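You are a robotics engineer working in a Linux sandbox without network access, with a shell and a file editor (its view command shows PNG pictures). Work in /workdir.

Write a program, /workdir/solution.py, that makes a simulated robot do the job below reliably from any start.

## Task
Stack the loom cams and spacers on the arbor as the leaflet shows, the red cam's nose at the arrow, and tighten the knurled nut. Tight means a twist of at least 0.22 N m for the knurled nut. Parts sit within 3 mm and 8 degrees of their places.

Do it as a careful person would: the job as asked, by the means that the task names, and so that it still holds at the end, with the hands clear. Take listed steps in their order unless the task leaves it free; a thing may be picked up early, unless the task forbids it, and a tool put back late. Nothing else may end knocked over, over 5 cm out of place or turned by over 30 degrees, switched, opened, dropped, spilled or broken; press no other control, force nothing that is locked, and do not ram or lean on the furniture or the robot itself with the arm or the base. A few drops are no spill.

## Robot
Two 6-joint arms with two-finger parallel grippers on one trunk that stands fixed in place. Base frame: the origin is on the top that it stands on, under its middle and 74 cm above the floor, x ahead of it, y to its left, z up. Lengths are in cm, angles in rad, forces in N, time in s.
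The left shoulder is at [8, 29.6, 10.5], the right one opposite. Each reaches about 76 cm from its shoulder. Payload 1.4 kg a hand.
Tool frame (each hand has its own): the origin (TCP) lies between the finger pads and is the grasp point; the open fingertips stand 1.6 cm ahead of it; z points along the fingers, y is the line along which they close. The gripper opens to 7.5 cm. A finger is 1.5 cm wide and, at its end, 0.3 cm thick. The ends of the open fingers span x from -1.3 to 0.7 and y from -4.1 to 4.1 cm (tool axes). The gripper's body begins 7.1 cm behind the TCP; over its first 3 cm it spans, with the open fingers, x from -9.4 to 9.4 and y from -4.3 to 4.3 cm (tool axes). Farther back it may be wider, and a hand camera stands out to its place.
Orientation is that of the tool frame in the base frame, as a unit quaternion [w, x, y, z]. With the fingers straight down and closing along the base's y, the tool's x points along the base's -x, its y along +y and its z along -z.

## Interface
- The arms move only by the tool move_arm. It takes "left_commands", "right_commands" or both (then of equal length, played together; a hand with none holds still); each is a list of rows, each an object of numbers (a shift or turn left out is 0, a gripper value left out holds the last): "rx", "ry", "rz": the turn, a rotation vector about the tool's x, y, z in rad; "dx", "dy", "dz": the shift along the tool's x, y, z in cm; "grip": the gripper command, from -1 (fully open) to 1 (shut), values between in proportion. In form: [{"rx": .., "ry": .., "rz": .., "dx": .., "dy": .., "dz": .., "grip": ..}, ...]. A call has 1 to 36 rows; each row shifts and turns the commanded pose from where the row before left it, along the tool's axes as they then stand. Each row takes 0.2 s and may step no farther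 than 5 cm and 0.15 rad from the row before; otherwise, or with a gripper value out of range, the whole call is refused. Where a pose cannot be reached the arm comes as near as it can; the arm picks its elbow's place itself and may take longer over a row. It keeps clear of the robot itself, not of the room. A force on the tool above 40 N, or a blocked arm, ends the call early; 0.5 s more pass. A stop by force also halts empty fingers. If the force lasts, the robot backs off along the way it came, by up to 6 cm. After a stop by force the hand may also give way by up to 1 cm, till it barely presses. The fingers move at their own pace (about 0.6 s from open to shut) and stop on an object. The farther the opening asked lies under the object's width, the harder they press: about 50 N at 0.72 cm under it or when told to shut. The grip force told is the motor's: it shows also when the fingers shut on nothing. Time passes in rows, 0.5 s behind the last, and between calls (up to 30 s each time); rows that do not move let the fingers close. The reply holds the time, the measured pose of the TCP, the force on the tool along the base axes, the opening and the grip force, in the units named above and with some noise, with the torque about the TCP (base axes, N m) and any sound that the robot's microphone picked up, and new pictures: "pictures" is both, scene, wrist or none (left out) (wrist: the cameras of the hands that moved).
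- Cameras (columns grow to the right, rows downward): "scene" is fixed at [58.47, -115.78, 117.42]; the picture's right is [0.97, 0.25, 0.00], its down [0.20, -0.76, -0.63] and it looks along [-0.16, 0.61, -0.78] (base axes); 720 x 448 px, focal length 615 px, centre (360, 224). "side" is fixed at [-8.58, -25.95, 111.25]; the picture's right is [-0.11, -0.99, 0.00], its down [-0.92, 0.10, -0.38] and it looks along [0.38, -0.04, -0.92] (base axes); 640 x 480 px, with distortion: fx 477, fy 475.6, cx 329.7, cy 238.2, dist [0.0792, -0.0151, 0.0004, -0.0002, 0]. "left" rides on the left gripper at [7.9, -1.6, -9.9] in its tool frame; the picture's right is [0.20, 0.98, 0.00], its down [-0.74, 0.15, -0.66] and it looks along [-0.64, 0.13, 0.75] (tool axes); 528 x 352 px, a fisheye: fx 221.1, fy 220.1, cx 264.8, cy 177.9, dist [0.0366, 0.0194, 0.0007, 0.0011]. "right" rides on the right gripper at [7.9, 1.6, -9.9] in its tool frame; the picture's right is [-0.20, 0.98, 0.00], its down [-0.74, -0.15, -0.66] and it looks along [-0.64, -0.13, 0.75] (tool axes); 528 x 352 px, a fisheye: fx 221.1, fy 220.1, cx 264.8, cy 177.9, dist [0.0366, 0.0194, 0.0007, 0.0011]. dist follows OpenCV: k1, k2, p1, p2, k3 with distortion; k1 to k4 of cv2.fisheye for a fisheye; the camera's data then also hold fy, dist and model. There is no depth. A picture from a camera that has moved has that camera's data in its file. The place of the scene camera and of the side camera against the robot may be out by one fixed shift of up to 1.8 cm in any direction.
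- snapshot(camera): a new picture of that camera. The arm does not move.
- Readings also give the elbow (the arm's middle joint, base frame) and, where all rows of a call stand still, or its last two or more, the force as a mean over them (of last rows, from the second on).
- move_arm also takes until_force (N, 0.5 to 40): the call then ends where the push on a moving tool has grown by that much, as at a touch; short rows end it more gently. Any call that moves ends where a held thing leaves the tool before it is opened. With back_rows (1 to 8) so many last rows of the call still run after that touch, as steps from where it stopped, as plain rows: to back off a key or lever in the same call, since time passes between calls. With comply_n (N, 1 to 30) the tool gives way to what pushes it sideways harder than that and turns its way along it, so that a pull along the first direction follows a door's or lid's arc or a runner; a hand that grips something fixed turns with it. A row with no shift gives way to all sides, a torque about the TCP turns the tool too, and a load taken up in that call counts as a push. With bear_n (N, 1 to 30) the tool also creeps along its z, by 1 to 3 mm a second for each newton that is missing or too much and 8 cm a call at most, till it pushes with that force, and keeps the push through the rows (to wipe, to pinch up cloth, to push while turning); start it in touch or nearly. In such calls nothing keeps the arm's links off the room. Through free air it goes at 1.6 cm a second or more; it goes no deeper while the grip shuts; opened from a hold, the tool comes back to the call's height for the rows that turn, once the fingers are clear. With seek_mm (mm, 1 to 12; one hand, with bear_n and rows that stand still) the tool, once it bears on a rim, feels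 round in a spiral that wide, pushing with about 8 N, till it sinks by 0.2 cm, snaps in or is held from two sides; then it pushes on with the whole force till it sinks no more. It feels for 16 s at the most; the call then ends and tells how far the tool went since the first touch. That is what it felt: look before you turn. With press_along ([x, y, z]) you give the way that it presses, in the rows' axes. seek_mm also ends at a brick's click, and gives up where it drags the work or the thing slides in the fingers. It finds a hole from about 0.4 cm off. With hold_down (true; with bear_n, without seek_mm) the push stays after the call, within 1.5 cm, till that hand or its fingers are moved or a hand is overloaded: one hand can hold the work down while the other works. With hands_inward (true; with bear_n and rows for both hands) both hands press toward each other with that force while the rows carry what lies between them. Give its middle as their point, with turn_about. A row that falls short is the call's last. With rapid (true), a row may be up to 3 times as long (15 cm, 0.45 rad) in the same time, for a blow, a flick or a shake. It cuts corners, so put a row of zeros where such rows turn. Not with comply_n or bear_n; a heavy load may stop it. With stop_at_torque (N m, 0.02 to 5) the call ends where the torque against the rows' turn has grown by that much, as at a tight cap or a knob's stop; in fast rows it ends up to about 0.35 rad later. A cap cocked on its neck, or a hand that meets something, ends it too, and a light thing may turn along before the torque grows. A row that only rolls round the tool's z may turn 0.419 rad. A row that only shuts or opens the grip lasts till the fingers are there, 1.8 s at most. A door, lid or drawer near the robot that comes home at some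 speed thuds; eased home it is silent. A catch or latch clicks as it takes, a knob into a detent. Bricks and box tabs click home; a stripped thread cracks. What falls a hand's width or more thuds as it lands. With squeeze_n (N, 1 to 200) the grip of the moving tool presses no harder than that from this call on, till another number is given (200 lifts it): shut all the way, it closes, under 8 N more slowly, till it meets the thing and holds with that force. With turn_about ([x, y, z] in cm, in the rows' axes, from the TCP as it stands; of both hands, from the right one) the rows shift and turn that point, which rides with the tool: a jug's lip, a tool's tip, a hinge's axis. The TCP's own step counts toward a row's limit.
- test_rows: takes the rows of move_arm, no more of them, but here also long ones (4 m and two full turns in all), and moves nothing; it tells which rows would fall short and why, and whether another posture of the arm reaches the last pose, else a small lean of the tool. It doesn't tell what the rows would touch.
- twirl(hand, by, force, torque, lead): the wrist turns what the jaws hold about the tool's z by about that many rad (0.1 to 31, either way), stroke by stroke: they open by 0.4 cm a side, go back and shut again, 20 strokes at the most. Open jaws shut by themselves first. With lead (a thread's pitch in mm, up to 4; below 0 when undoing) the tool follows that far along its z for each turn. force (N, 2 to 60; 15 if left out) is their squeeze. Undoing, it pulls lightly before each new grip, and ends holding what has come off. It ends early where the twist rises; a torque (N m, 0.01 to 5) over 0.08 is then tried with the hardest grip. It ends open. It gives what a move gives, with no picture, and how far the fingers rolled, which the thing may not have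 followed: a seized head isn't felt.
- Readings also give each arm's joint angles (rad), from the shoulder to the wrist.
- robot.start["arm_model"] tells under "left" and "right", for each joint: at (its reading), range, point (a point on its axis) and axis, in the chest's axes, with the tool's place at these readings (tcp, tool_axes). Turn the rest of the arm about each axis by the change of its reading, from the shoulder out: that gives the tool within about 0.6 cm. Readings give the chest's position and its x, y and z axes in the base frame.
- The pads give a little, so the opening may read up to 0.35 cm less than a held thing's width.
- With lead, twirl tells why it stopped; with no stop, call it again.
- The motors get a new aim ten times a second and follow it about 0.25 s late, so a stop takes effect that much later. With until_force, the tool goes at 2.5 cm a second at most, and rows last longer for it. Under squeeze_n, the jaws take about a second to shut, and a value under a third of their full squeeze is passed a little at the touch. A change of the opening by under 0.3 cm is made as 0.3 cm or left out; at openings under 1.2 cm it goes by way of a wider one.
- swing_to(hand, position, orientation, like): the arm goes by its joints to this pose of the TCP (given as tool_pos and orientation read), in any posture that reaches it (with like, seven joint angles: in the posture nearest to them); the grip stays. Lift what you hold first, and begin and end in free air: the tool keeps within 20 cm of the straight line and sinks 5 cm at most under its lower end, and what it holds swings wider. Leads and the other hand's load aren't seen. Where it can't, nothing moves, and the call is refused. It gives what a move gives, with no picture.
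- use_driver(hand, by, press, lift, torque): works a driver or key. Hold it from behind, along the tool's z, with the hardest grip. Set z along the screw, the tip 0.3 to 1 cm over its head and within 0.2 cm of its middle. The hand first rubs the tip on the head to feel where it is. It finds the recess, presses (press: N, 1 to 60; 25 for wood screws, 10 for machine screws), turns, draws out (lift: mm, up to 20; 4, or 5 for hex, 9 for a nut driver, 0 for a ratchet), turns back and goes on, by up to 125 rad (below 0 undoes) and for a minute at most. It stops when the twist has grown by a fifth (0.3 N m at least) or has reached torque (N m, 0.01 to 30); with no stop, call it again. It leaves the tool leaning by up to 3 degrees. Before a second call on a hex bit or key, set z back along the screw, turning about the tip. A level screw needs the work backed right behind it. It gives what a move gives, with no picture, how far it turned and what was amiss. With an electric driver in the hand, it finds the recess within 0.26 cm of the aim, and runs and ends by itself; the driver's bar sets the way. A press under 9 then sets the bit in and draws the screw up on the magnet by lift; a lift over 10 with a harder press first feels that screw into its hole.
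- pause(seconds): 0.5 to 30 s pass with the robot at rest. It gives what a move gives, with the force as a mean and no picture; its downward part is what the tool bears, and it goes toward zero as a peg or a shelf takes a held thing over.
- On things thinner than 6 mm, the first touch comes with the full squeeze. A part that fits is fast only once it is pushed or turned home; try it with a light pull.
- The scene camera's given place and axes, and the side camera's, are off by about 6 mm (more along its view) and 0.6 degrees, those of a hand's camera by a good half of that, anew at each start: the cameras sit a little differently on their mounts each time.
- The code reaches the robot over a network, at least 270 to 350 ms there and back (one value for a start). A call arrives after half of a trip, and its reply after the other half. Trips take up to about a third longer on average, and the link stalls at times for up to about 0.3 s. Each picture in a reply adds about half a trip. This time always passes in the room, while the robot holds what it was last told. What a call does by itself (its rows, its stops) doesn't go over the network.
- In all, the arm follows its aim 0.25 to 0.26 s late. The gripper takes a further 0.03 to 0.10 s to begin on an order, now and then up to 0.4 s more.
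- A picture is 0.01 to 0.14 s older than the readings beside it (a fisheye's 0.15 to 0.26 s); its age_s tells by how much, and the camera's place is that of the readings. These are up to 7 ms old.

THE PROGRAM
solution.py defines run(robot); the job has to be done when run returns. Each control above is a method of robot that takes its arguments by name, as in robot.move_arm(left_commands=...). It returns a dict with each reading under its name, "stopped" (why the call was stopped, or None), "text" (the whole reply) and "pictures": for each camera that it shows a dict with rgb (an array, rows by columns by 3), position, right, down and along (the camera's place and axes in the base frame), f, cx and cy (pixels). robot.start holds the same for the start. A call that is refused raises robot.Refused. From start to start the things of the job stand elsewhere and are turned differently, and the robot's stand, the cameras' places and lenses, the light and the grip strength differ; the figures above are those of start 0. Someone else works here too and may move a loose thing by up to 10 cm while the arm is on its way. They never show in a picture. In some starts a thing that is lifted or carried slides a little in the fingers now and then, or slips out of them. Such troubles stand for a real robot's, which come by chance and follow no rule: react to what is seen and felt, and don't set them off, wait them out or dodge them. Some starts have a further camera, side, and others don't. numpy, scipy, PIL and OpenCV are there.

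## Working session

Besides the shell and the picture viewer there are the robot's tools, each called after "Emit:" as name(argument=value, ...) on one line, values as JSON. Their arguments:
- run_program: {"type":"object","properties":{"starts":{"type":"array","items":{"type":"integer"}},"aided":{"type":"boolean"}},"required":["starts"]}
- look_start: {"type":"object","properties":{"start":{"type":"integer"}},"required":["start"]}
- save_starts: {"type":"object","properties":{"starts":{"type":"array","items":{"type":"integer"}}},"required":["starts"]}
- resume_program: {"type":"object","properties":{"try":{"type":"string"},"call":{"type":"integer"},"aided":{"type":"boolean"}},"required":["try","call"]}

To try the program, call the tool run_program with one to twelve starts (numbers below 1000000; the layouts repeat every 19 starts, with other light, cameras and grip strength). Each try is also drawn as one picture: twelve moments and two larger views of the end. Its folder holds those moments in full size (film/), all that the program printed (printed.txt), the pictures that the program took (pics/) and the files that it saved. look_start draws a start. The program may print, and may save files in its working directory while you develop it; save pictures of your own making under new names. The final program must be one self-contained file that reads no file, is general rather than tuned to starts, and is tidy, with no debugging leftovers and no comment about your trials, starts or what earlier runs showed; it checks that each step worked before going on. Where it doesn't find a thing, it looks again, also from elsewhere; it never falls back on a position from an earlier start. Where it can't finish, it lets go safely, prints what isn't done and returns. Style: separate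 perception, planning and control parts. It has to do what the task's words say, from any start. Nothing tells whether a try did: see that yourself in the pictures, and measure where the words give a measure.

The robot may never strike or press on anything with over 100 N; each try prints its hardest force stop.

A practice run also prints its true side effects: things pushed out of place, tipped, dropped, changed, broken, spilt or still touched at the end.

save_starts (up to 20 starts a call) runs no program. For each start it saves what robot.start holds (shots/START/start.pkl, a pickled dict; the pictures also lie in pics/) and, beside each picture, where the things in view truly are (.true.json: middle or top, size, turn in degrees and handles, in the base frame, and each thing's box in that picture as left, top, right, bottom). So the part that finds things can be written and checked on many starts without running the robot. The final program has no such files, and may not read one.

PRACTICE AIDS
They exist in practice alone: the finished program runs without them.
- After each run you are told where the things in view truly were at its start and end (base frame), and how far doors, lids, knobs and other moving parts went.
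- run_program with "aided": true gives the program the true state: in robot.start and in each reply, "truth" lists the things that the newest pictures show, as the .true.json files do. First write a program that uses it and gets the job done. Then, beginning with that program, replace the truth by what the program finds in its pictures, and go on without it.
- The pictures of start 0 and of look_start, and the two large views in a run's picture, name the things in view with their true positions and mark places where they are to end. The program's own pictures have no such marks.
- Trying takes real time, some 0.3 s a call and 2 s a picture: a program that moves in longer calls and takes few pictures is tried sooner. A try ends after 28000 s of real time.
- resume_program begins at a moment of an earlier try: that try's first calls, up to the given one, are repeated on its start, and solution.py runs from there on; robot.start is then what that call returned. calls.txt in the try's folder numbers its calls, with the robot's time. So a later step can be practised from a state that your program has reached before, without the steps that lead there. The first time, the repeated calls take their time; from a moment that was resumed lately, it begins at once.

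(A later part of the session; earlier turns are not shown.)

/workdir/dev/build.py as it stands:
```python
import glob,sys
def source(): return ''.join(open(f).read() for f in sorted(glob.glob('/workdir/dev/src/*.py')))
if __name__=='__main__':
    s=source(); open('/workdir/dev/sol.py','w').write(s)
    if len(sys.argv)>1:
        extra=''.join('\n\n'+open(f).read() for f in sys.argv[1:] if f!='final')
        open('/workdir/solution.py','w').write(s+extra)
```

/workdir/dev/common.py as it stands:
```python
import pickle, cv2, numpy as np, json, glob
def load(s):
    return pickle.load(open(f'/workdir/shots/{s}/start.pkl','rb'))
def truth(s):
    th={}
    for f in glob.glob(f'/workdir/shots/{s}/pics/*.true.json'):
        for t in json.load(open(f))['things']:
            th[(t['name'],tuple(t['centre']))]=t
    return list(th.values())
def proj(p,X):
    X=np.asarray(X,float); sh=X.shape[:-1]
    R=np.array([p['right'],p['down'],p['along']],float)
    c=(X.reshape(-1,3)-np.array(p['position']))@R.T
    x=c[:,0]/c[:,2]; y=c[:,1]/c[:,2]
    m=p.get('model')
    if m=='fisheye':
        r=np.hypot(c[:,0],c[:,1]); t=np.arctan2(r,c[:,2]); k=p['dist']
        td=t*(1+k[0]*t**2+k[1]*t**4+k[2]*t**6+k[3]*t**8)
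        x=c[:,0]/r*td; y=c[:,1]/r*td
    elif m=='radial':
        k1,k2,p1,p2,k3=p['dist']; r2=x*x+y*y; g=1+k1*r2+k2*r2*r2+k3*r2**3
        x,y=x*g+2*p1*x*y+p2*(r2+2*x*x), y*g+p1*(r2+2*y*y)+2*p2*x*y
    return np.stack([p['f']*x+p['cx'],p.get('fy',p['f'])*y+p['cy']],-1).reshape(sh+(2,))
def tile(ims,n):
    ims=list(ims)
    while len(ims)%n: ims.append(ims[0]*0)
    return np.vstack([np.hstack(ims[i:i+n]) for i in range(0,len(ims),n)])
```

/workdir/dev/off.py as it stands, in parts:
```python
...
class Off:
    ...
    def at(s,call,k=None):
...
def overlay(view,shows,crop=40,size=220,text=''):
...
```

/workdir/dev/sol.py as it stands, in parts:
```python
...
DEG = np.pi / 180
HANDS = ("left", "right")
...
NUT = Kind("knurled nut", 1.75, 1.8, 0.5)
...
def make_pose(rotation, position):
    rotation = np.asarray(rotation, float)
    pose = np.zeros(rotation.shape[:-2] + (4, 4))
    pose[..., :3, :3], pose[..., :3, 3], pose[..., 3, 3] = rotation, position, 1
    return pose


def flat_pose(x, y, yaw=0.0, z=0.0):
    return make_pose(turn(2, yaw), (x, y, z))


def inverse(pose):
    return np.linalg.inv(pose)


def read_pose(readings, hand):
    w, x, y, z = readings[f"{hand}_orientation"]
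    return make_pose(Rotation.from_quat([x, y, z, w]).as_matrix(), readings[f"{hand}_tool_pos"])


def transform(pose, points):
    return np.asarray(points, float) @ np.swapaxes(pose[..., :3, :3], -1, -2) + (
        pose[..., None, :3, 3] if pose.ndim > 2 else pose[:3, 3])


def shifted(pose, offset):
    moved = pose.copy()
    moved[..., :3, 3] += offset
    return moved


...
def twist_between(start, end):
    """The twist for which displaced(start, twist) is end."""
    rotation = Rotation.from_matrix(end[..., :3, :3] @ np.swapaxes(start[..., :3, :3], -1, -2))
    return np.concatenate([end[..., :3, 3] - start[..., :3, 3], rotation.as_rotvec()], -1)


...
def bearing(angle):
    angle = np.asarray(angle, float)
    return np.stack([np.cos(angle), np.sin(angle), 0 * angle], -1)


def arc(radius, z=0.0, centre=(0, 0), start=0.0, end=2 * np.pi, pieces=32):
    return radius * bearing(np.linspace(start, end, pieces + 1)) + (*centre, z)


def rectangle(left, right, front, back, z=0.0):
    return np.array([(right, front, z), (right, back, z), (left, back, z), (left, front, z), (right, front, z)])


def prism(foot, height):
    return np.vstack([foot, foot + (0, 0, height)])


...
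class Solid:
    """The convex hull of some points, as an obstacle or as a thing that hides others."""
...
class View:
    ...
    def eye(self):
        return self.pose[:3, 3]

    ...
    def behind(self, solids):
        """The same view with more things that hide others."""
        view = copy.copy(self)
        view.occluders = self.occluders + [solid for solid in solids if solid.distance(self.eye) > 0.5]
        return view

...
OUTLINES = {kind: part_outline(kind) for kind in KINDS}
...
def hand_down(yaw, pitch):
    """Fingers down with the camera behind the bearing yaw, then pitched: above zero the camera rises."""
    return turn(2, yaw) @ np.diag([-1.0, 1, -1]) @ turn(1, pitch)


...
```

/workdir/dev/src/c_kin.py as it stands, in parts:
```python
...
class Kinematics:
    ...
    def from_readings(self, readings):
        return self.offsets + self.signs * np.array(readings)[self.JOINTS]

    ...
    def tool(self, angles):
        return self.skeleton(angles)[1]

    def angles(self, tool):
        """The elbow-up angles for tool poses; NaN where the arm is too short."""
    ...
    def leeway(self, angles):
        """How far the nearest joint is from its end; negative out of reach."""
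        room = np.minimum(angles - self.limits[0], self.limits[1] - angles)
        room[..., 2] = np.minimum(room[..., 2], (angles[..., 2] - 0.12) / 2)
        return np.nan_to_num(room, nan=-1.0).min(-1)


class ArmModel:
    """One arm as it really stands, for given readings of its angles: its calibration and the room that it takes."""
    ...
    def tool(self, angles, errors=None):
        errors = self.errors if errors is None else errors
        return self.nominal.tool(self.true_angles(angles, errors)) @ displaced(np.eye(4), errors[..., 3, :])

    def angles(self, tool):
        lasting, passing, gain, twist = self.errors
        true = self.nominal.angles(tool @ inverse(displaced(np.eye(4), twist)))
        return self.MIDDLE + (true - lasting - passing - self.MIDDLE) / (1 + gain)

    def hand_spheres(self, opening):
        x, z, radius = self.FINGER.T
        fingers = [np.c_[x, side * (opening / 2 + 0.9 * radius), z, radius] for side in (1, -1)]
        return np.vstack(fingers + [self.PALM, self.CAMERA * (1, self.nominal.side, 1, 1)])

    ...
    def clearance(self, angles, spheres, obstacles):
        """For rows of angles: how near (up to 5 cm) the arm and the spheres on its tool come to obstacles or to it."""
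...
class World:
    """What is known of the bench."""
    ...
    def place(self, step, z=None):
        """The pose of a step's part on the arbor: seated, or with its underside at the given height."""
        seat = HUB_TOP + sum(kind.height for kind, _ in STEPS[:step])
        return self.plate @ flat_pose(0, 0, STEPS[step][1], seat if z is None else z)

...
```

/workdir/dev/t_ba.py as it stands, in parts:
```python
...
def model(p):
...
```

```bash
cd /workdir; grep -E "tight" runs/022*/say.txt | cut -c6-150; echo; grep -E " plan |TROUBLE|drag" runs/022_start7/say.txt | cut -c1-110; echo; awk '$1>=105 && $1<=126' runs/022_start3/say.txt | cut -c1-130; echo; awk '$1>=340 && $1<=416' runs/022_start9/say.txt | grep -v "miss" | cut -c1-175
```

```text
022_start1/say.txt:584 t1367 tight 38.25 [0.08 0.1  0.09 0.09 0.1  0.11 0.21 0.25 0.33 0.45] 0.07
022_start16/say.txt:588 t1248 tight 38.00 [0.08 0.09 0.08 0.1  0.08 0.2  0.27 0.25 0.35 0.43] 0.08
022_start4/say.txt:624 t1259 tight 38.12 [0.06 0.1  0.05 0.03 0.06 0.08 0.09 0.18 0.28 0.42] 0.07
022_start5/say.txt:740 t1486 tight 38.62 [0.05 0.07 0.07 0.1  0.15 0.22 0.27 0.34 0.39 0.44] 0.08
022_start6/say.txt:552 t1076 tight 38.25 [0.14 0.07 0.07 0.08 0.06 0.05 0.16 0.28 0.34 0.42] 0.07

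33 t130 plan red cam [28.49 36.41 -0.03] left 12.00 1.01 None
73 t215 plan spacer drag
73 t215 TROUBLE no hand can get at the spacer where it lies
78 t234 plan spacer [40.7  46.68 -0.01] left 12.00 0.98 None
118 t326 plan yellow cam [21.15 -9.65 -0.5 ] left 0.00 1.57 None
157 t419 plan spacer drag
157 t419 TROUBLE no hand can get at the spacer where it lies
179 t509 plan spacer [14.65 -0.09  0.02] left 0.00 0.47 None
216 t596 plan green cam [13.2  47.67  0.26] left 0.00 0.77 None
256 t686 plan spacer drag
256 t686 TROUBLE no hand can get at the spacer where it lies
261 t699 plan spacer drag
261 t699 TROUBLE no hand can get at the spacer where it lies
270 t728 plan spacer drag
270 t728 TROUBLE no hand can get at the spacer where it lies
302 t836 plan spacer drag
302 t836 TROUBLE no hand can get at the spacer where it lies

108 t279 plan yellow cam [21.25 -8.08  0.03] left 0.00 0.61 None
113 t304 sight yellow cam 0.00 1.00 [ 0.    0.   -0.03 -0.4   0.83  0.  ] 0.00
113 t304 TROUBLE the yellow cam is not where it was seen
119 t332 plan yellow cam [21.53 -8.06  0.39] left 0.00 1.00 None
124 t359 sight yellow cam 0.06 1.00 [ 0.21 -0.16 -0.38 -0.41  1.31  1.87] 0.01
124 t359 TROUBLE the yellow cam is not where it was seen

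340 t799 sight knurled nut 0.90 1.00 [-0.07 -0.02  0.2   0.32 -0.27 -0.  ] 0.40
342 t802 sight knurled nut 0.73 1.00 [ 0.14  0.3  -0.51 -0.09  0.34  0.  ] -0.12
344 t804 sight knurled nut 0.75 1.00 [ 0.15  0.02  0.13 -0.4   0.19 -0.  ] 0.02
346 t805 sight knurled nut 0.73 1.00 [0.04 0.04 0.11 0.04 0.42 0.  ] 0.13
347 t808 grip 3.42 51.60
349 t811 load 0.69 False [ 0.02  0.04 -0.   -0.46  0.05  0.  ] [18.88 -4.95  3.26  0.45  2.21 88.13]
350 t814 CALL move_arm stopped in row 5 (left hand): the held thing left the tool; the commanded pose is now the measured one []
350 t814 TROUBLE the left arm stopped short: stopped in row 5 (left hand): the held thing left the tool; the commanded pose is now the measured one
359 t845 plan knurled nut [23.56 -9.86 -0.01] left 0.00 0.29 None
365 t871 sight knurled nut 0.94 1.00 [-0.21  0.07  0.29  0.47  0.01 -0.  ] 0.28
367 t873 sight knurled nut 0.83 1.00 [-0.14 -0.12  0.1   0.24 -0.12 -0.  ] 0.37
369 t876 sight knurled nut 0.71 1.00 [ 0.18  0.29 -0.38 -0.26  0.35  0.  ] -0.01
371 t878 sight knurled nut 0.77 1.00 [ 0.28  0.18 -0.   -0.16  0.41 -0.  ] -0.01
373 t880 sight knurled nut 0.62 1.00 [ 0.04  0.06 -0.11 -0.21  0.11 -0.  ] -0.13
374 t882 grip 3.42 52.30
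376 t884 load 0.67 True [-0.02  0.01  0.   -0.49 -0.27 -0.  ] [18.56 -3.27  2.95  0.44  1.58 88.04]
377 t892 CALL move_arm stopped in row 29 (left hand): the held thing left the tool; the commanded pose is now the measured one ['heard: thud']
377 t892 TROUBLE the left arm stopped short: stopped in row 29 (left hand): the held thing left the tool; the commanded pose is now the measured one
385 t924 plan knurled nut [ 29.18 -13.79  -0.02] left 0.00 2.55 None
392 t952 sight knurled nut 0.73 1.00 [-0.27 -0.13 -0.17  0.03  0.11 -0.  ] -0.19
396 t957 sight knurled nut 0.71 1.00 [-0.06 -0.02 -0.06  0.12 -0.14 -0.  ] -0.25
398 t960 sight knurled nut 0.60 1.00 [ 0.05  0.06 -0.04 -0.02 -0.11  0.  ] -0.29
399 t962 grip 3.42 51.80
401 t964 load 0.67 True [-0.02  0.03  0.1   0.01 -0.68 -0.  ] [23.37  1.9   4.2   0.79 -0.29 99.57]
404 t980 load 0.67 True [ 0.1   0.02 -0.14 -0.79  0.36  0.  ] [   0.25   -0.53   15.19    2.23    0.82 -100.45]
406 t982 load 0.67 True [ 0.07  0.07 -0.16 -0.39  0.51  0.  ] [   0.      0.06   14.43    0.6     0.1  -100.44]
406 t982 centre 14.45 [-0.06 -0.    0.02  0.33  0.42  0.  ] lean 0.53
407 t985 down 13.20 0 -0.03
414 t999 TROUBLE the fingers closed to 2.81 cm, which does not fit the nut
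```

```bash
cd /workdir/dev; export OMP_NUM_THREADS=1; python - <<'EOF'
from off import *
def pic(o,c):
    while not o.log[c][2].get('pictures'): c-=1
    print(c,[(t['name'][:9],t['centre'],t['yaw'],t['tilt']) for t in o.log[c][2]['truth'] if 'leaf' not in t['name']][:5])
    return cv2.resize(list(o.log[c][2]['pictures'].values())[0]['rgb'][:,:,::-1],(528,352))
o=Off('022_start3'); ims=[pic(o,108),pic(o,113)]
o=Off('022_start7'); ims+=[pic(o,73)]
print([(i,t['centre']) for i,(_,_,r) in enumerate(o.log[:80]) for t in r.get('truth') or [] if 'spacer' in t['name'] and t['centre'][0]<20 and t['centre'][1]>20])
o=Off('022_start9'); ims+=[pic(o,410)]
for i in range(405,418):
    n,k,r=o.log[i]
    if 'left_tool_pos' in r: print(i,n,len(k.get('left_commands',[])),r['left_tool_pos'],r['left_force'],r['left_ft_torque'],r['left_gripper_width'],r['left_joint angles'][4:])
cv2.imwrite('/workdir/v/a.png',tile(ims,2))
EOF
```

```text
108 [('loom cam', [31.5, 22.0, 3.6], -137.0, 0), ('cam space', [32.4, 22.7, 4.8], 64.0, 0), ('loom cam', [20.7, -9.9, 0.6], -125.0, 0), ('cam space', [47.5, 40.3, 0.6], 166.0, 0), ('loom cam', [44.1, 55.8, 0.6], -123.0, 0)]
113 [('loom cam', [31.5, 22.0, 3.6], -137.0, 0), ('cam space', [32.4, 22.7, 4.8], 64.0, 0), ('loom cam', [20.7, -9.9, 0.6], -125.0, 0), ('cam space', [47.5, 40.3, 0.6], 166.0, 0), ('loom cam', [44.1, 55.8, 0.6], -123.0, 0)]
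73 [('loom cam', [21.8, 12.8, 3.6], -90.0, 0), ('cam space', [14.4, 29.4, 0.6], -118.0, 0), ('loom cam', [20.8, -8.6, 0.6], 113.0, 0), ('cam space', [40.8, 46.0, 0.6], -14.0, 0), ('loom cam', [14.3, 47.8, 0.6], 33.0, 0)]
[(0, [18.1, 36.6, 0.6]), (1, [18.1, 36.6, 0.6]), (2, [18.1, 36.6, 0.6]), (3, [18.1, 36.6, 0.6]), (4, [18.1, 36.6, 0.6]), (5, [18.1, 36.6, 0.6]), (6, [18.1, 36.6, 0.6]), (7, [18.1, 36.6, 0.6]), (8, [18.1, 36.6, 0.6]), (9, [18.1, 36.6, 0.6]), (10, [18.1, 36.6, 0.6]), (11, [18.1, 36.6, 0.6]), (12, [18.1, 36.6, 0.6]), (13, [18.1, 36.6, 0.6]), (14, [18.1, 36.6, 0.6]), (15, [18.1, 36.6, 0.6]), (16, [18.1, 36.6, 0.6]), (17, [18.1, 36.6, 0.6]), (18, [18.1, 36.6, 0.6]), (19, [18.1, 36.6, 0.6]), (20, [18.1, 36.6, 0.6]), (21, [18.1, 36.6, 0.6]), (22, [18.1, 36.6, 0.6]), (23, [18.1, 36.6, 0.6]), (24, [18.1, 36.6, 0.6]), (25, [18.1, 36.6, 0.6]), (26, [18.1, 36.6, 0.6]), (27, [18.1, 36.6, 0.6]), (28, [18.1, 36.6, 0.6]), (29, [18.1, 36.6, 0.6]), (30, [18.1, 36.6, 0.6]), (31, [18.1, 36.6, 0.6]), (32, [18.1, 36.6, 0.6]), (33, [18.1, 36.6, 0.6]), (34, [18.1, 36.6, 0.6]), (35, [18.1, 36.6, 0.6]), (36, [18.1, 36.6, 0.6]), (37, [18.1, 36.6, 0.6]), (38, [18.1, 36.6, 0.6]), (39, [18.1, 36.6, 0.6]), (40, [18.1, 36.6, 0.6]), (41, [18.1, 36.6, 0.6]), (42, [18.1, 36.6, 0.6]), (43, [18.1, 36.6, 0.6]), (44, [18.1, 36.6, 0.6]), (45, [18.1, 36.6, 0.6]), (46, [18.1, 36.6, 0.6]), (47, [18.1, 36.6, 0.6]), (48, [18.1, 36.6, 0.6]), (49, [18.1, 36.6, 0.6]), (50, [18.1, 36.6, 0.6]), (51, [18.1, 36.6, 0.6]), (52, [18.1, 36.6, 0.6]), (53, [18.1, 36.6, 0.6]), (54, [18.1, 36.6, 0.6]), (55, [18.1, 36.6, 0.6]), (56, [18.1, 36.6, 0.6]), (57, [18.1, 36.6, 0.6]), (58, [18.1, 36.6, 0.6]), (59, [18.1, 36.6, 0.6]), (60, [18.1, 36.6, 0.6]), (61, [18.1, 36.6, 0.6]), (62, [18.1, 36.6, 0.6]), (63, [18.1, 36.6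, 0.6]), (64, [18.1, 36.6, 0.6]), (65, [18.1, 36.6, 0.6]), (66, [18.1, 36.6, 0.6]), (67, [18.1, 36.6, 0.6]), (68, [18.1, 36.6, 0.6]), (69, [18.1, 36.6, 0.6]), (70, [15.0, 30.7, 0.6]), (71, [14.4, 29.4, 0.6]), (72, [14.4, 29.4, 0.6]), (73, [14.4, 29.4, 0.6]), (74, [14.4, 29.4, 0.6]), (75, [14.4, 29.4, 0.6]), (76, [14.4, 29.4, 0.6]), (77, [14.4, 29.4, 0.6]), (78, [14.4, 29.4, 0.6]), (79, [14.4, 29.4, 0.6])]
409 [('loom cam', [26.8, 7.8, 3.6], -89.0, 0), ('cam space', [26.8, 9.0, 9.6], -125.0, 0), ('loom cam', [28.0, 9.0, 6.0], 0.0, 0), ('cam space', [26.8, 9.0, 7.2], 29.0, 0), ('loom cam', [26.8, 10.2, 8.4], 90.0, 0)]
405 move_arm 3 [26.55, 7.69, 17.05] [-3.1, 1.6, -3.7] [-0.02, -0.08, 0.05] 3.42 [1.443, 1.538, -1.635]
407 move_arm 6 [26.6, 7.72, 15.81] [1.0, -1.1, 0.3] [0.02, 0.06, -0.04] 3.42 [1.398, 1.546, -1.635]
408 move_arm 2 [26.63, 7.75, 15.79] [0.6, -2.0, 1.7] [0.02, 0.05, -0.01] 5.02 [1.398, 1.546, -1.635]
410 move_arm 33 [26.49, 8.11, 15.93] [2.8, -1.8, 1.8] [-0.05, 0.05, -0.03] 5.02 [1.365, 1.553, 1.995]
411 move_arm 2 [26.34, 8.04, 15.7] [1.1, 1.1, 1.3] [0.03, -0.1, -0.06] 5.02 [1.363, 1.546, 2.014]
412 move_arm 2 [26.1, 7.8, 15.73] [-1.2, 2.8, -1.9] [0.01, -0.03, 0.04] 5.02 [1.374, 1.546, 2.012]
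413 move_arm 2 [26.21, 7.91, 15.97] [2.0, -2.0, 1.6] [0.02, 0.05, 0.06] 5.02 [1.361, 1.548, 2.009]
414 move_arm 2 [26.18, 7.87, 15.96] [1.6, -1.3, -0.1] [-0.01, 0.01, 0.02] 2.81 [1.36, 1.548, 2.009]
415 move_arm 2 [26.19, 7.89, 15.95] [1.3, -0.6, 1.0] [0.02, 0.01, 0.03] 3.8 [1.36, 1.548, 2.009]
416 move_arm 4 [26.17, 7.83, 18.06] [-0.8, 0.7, -2.5] [-0.08, -0.06, 0.03] 3.8 [1.431, 1.55, 2.007]
417 move_arm 0 [26.15, 7.84, 18.07] [-0.1, 1.5, -1.5] [-0.05, 0.01, 0.03] 3.8 [1.431, 1.55, 2.007]
```

View /workdir/v/a.png

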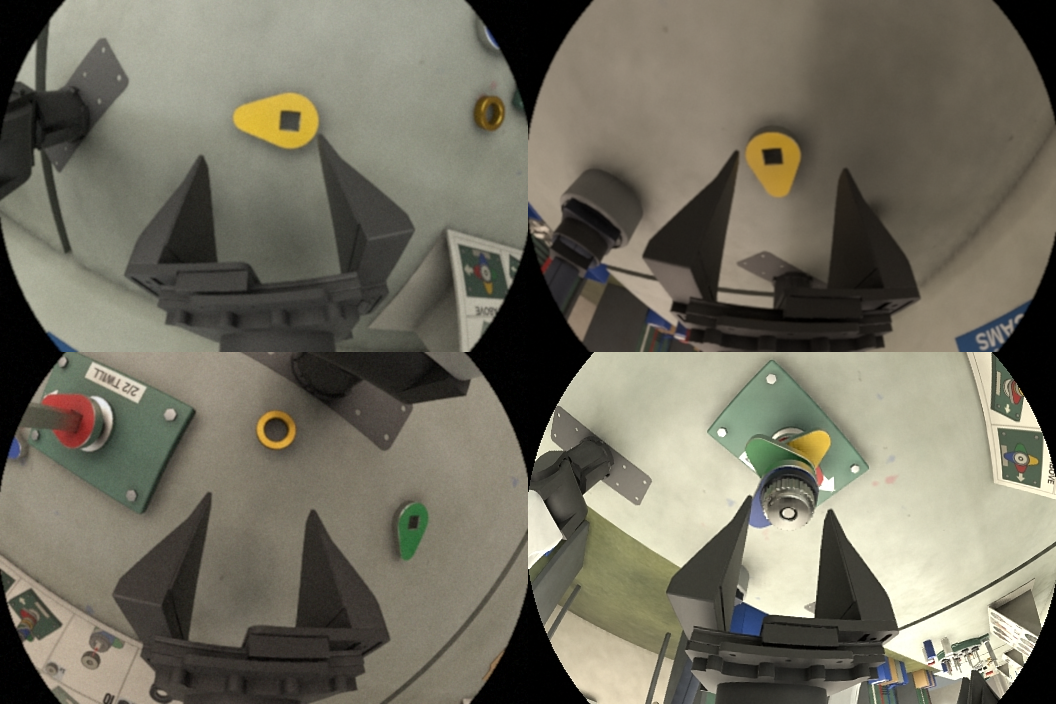

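```bash
cd /workdir; export OMP_NUM_THREADS=1; cat > dev/e5.py <<'EOF'
def run(robot):
    import pickle
    rng=np.random.default_rng(1); out=[]
    for hand in HANDS:
        M=ArmModel(robot.start,hand); M.barred=[M.foot]; K=M.nominal; now=K.from_readings(robot.start[hand+'_joint angles']); T0=read_pose(robot.start,hand); n=0
        feet=[Solid(prism(arc(3.5,centre=(8,29.6*s),pieces=16),9)) for s in (1,-1)]; M.barred=feet
        while n<900:
            b=bearing(rng.uniform(-2,2)); p=np.array((8,29.6*rng.choice((1,-1)),rng.uniform(1.7,7)))+b*rng.uniform(5,17)
            T=make_pose(hand_down(rng.uniform(-np.pi,np.pi),rng.uniform(-50,35)*DEG),p); a=K.angles(T); U=K.angles(shifted(T,b*6+(0,0,4)))
            if not K.leeway(a)>.05 or not K.leeway(U)>.05: continue
            c=M.clearance(np.array([a,U]),M.hand_spheres(7.5),World.MAST)
            if c[0]<-.5 or c[1]<2.5: continue
            path=np.vstack([np.linspace(now,U,5)[1:],a]); P=np.array([T0,*K.tool(path)]); st=twist_between(np.eye(4),inverse(P[:-1])@P[1:])
            rows=[dict(zip(("dx","dy","dz","rx","ry","rz"),map(float,s))) for s in st]
            try: r=robot.test_rows(**{hand+'_commands':rows})
            except robot.Refused as e: print(e); break
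            out.append((hand,path,r['text'])); n+=1
    pickle.dump((robot.start,out),open('body.pkl','wb'))
EOF
python dev/build.py dev/e5.py; cd dev; python - <<'EOF'
from off import *
o=Off('022_start9')
for c in (401,404,406,409,417):
    v=o.at(c); a=o.J.cell.arms[0]; print(c,'tips',transform(inverse(o.J.world.plate)@a.tool,(0,0,1.6)),'nut',[(t['centre'],t['tilt']) for t in o.truth if 'nut' in t['name']],a.model.errors[0]/DEG, a.model.errors[3][:3], a.load.pose[:3,3] if a.load else '')
EOF
grep -A6 "^41[0-9] " ../runs/022_start16/say.txt | head -14 | cut -c1-170
```

```text
401 tips [23.4   1.93  4.24] nut [([28.8, -14.2, 5.2], 180)] [ 1.41  0.06  0.51  2.69 -1.51 -2.99] [-0.11 -0.04  0.52] [0.01 0.   1.74]
404 tips [ 0.25 -0.45 15.47] nut [([26.1, 8.6, 16.2], 178)] [ 1.41  0.05  0.52  2.69 -1.51 -2.98] [-0.12 -0.05  0.53] [0.   0.04 1.64]
406 tips [-0.05  0.14 14.73] nut [([26.7, 8.8, 15.5], 180)] [ 1.4   0.05  0.51  2.69 -1.51 -2.98] [-0.12 -0.05  0.53] [-0.09 -0.01  1.9 ]
409 tips [-0.09  0.23 13.47] nut [([26.8, 9.0, 13.3], 180)] [ 1.4   0.05  0.51  2.69 -1.51 -2.98] [-0.12 -0.05  0.53] [-0.09 -0.01  1.9 ]
417 tips [ 0.13 -0.02 15.35] nut [([26.8, 9.0, 13.3], 180)] [ 1.39  0.06  0.51  2.7  -1.51 -2.98] [-0.12 -0.05  0.53] 
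410 t927 load 0.76 True [ 0.14  0.14 -0.14 -0.94  0.48  0.  ] [ -0.09   0.16  14.83  -0.95  -5.7  119.51]
410 t927 centre 14.45 [-0.17 -0.09 -0.38  0.43  0.81  0.06] lean 4.78
413 t930 load 0.83 True [ 0.13  0.14 -0.13 -1.06  0.52  0.  ] [  0.01  -0.1   14.58  -1.3   -5.04 119.41]
413 t930 centre 14.45 [ 0.1   0.01 -0.13  0.4   0.2   0.05] lean 4.31
414 t933 down 13.20 0 0.62
415 t935 down 13.20 0.20 0.67
416 t937 down 13.20 0.30 0.70
417 t939 down 13.20 0.40 0.68
418 t941 down 13.20 0.40 0.68
418 t941 TROUBLE the knurled nut catches on the arbor
422 t947 load 0.76 True [ 0.13  0.13 -0.12 -0.92  0.5  -0.  ] [ 0.21 -0.13 15.94 -0.51 -9.11 99.14]
425 t950 load 0.83 True [-0.05 -0.11  0.18  0.12 -0.13 -0.  ] [ 0.25 -0.14 14.76  1.   -3.93 99.63]
425 t950 centre 14.45 [ 0.14  0.25 -0.31 -0.17  1.3   0.03] lean 3.56
428 t953 load 0.81 True [-0.05 -0.11  0.18  0.16 -0.05 -0.  ] [-0.06  0.01 14.22 -0.13 -2.36 99.89]
```

Emit:
run_program(starts=[7], aided=true)

```text
start 7: the program ran to its end; ended at 655 s after 1800 calls; force stops 0; side effects: none; picture: runs/023_start7/film.png
truly, at the start (base frame, cm): loom cam middle [29.3, 35.3, 0.6], turned -41.0 degrees; cam spacer middle [18.1, 36.6, 0.6], turned -113.0 degrees; loom cam middle [20.8, -8.6, 0.6], turned 113.0 degrees; cam spacer middle [40.8, 46.0, 0.6], turned -14.0 degrees; loom cam middle [14.3, 47.8, 0.6], turned 33.0 degrees; cam spacer middle [14.1, -0.5, 0.6], turned -143.0 degrees; loom cam middle [28.8, 1.1, 0.6], turned 90.0 degrees; thrust collar middle [22.6, -26.4, 0.5], turned 92.0 degrees; knurled nut middle [13.2, -19.9, 0.9], turned -159.0 degrees; cam leaflet middle [54.9, 18.0, 13.3], turned -88.0 degrees
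truly, at the end (base frame, cm): loom cam middle [29.3, 35.3, 0.6], turned -41.0 degrees; cam spacer middle [18.1, 36.6, 0.6], turned -113.0 degrees; loom cam middle [20.8, -8.6, 0.6], turned 113.0 degrees; cam spacer middle [40.8, 46.0, 0.6], turned -14.0 degrees; loom cam middle [14.3, 47.8, 0.6], turned 33.0 degrees; cam spacer middle [14.1, -0.5, 0.6], turned -143.0 degrees; loom cam middle [28.8, 1.1, 0.6], turned 90.0 degrees; thrust collar middle [22.6, -26.4, 0.5], turned 92.0 degrees; knurled nut middle [13.2, -19.9, 0.9], turned -159.0 degrees; cam leaflet middle [54.9, 18.0, 13.3], turned -88.0 degrees
```

```bash
cd /workdir/dev; export OMP_NUM_THREADS=1; python - <<'EOF'
from off import *
o=Off('022_start9'); ims=[]
for c in (340,346,349,365,385,392,396,398,401,406,409,417):
    v=o.at(c); t=[t for t in o.truth if 'nut' in t['name']][0]
    n=[n for n in o.N if n[1]=='view' and n[0]==c]; pose=n[0][5][0] if n else (o.J.world.place(8) if c>400 else flat_pose(29.18,-13.79))
    ims.append(overlay(v.behind([Solid(prism(rectangle(-99,99,-99,99,-1),17.5))]),[(OUTLINES[NUT],pose)],40,300,f"{c} {t['tilt']}"))
cv2.imwrite('/workdir/v/a.png',tile(ims,4)); print(t)
v=o.at(414); print(transform(inverse(o.J.world.plate)@o.J.cell.arms[0].tool,(0,0,1.6)))
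o=Off('022_start16')
for c in (413,422,425,428,431,432): o.at(c); print(c,[(t['centre'],t['tilt']) for t in o.truth if 'nut' in t['name']])
EOF
cd ..; for f in runs/02[02]*/say.txt; do python - $f <<'EOF'
import sys,re,numpy as np
L=[(l.split()[0],float(l.split()[3]),np.array(re.search(r'\[([^\]]*)\]',l).group(1).split(),float)) for l in open(sys.argv[1]) if ' load ' in l]
print(sys.argv[1][5:16],[(c,s,x.round(1).tolist()) for c,s,x in L if s<.55 or abs(x[:3]).max()>.35 or abs(x[3:]).max()>3][:4])
EOF
done
```

```text
020_start1/ []
020_start16 []
020_start2/ []
020_start4/ []
022_start1/ [('63', 1.0, [0.0, -0.0, -0.1, 0.2, 3.6, 0.4])]
022_start16 [('377', 0.48, [-0.1, -0.0, 0.1, 0.2, -0.1, -0.0])]
022_start3/ []
022_start4/ [('106', 0.51, [-0.0, -0.1, 0.0, 0.1, -0.5, 0.0])]
022_start5/ []
022_start6/ [('201', 0.53, [-0.0, 0.0, -0.0, 0.6, -0.0, 0.0]), ('286', 0.54, [-0.0, 0.0, 0.2, -0.5, 0.6, -0.0])]
022_start7/ []
022_start9/ []Traceback (most recent call last):
  File "<stdin>", line 4, in <module>
IndexError: list index out of range
```

View /workdir/v/a.png

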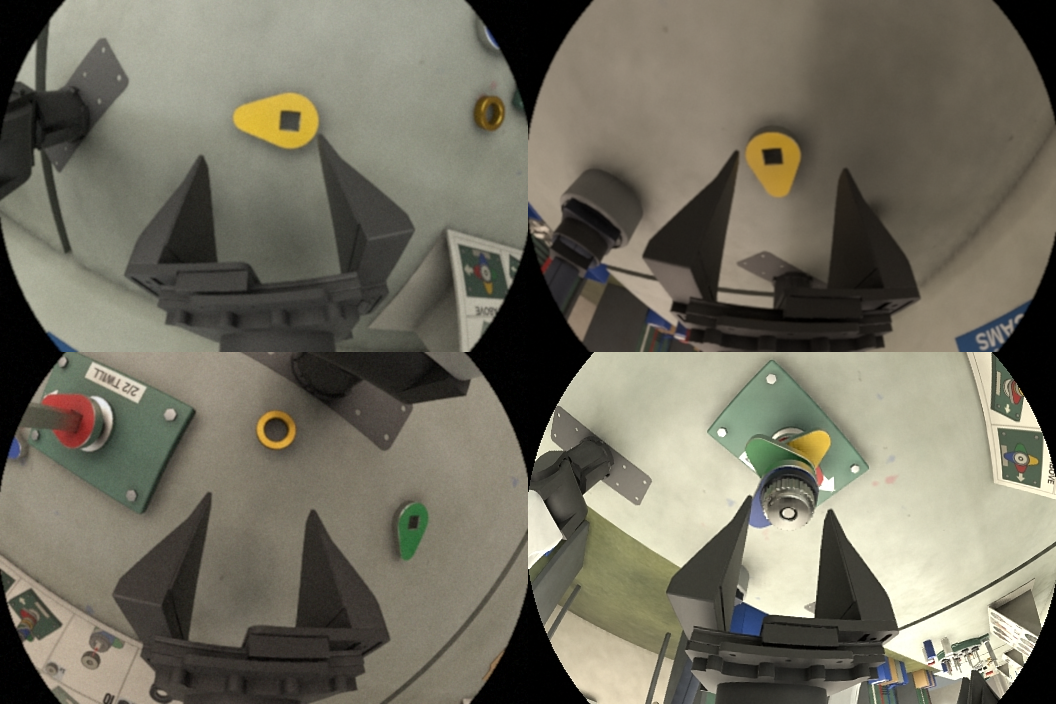

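```bash
cd /workdir/dev; export OMP_NUM_THREADS=1; rm ../v/a.png; python - <<'EOF'
from off import *
o=Off('022_start9'); ims=[]
for c in (340,346,349,365,385,392,396,398,401,406,409,417):
    v=o.at(c); t=([t for t in o.truth if 'nut' in t['name']]+[dict(tilt='?')])[0]
    n=[n for n in o.N if n[1]=='view' and n[0]==c]; pose=n[0][5][0] if n else (o.J.world.place(8) if c>400 else flat_pose(29.18,-13.79))
    v.sees=lambda P,m=0:np.zeros(len(P),bool)
    ims.append(overlay(v,[(OUTLINES[NUT],pose)],40,300,f"{c} {t['tilt']}"))
cv2.imwrite('/workdir/v/a.png',tile(ims,4)); print(t)
v=o.at(414); print(transform(inverse(o.J.world.plate)@o.J.cell.arms[0].tool,(0,0,1.6)))
o=Off('022_start16')
for c in (413,422,425,428,431,432): o.at(c); print(c,[(t['centre'],t['tilt']) for t in o.truth if 'nut' in t['name']])
EOF
```

```text
{'name': 'knurled nut', 'centre': [26.8, 9.0, 13.3], 'size': [3.5, 3.5, 1.8], 'yaw': 144.0, 'tilt': 180, 'foot_top_z': [12.4, 14.2]}
[ 0.06  0.03 13.29]
413 [([26.6, 8.9, 15.6], 4)]
422 [([26.5, 8.8, 17.0], 8)]
425 [([26.7, 9.0, 15.5], 4)]
428 [([26.9, 9.3, 14.9], 2)]
431 [([26.9, 9.3, 14.9], 2)]
432 [([26.8, 9.0, 14.2], 0)]
```

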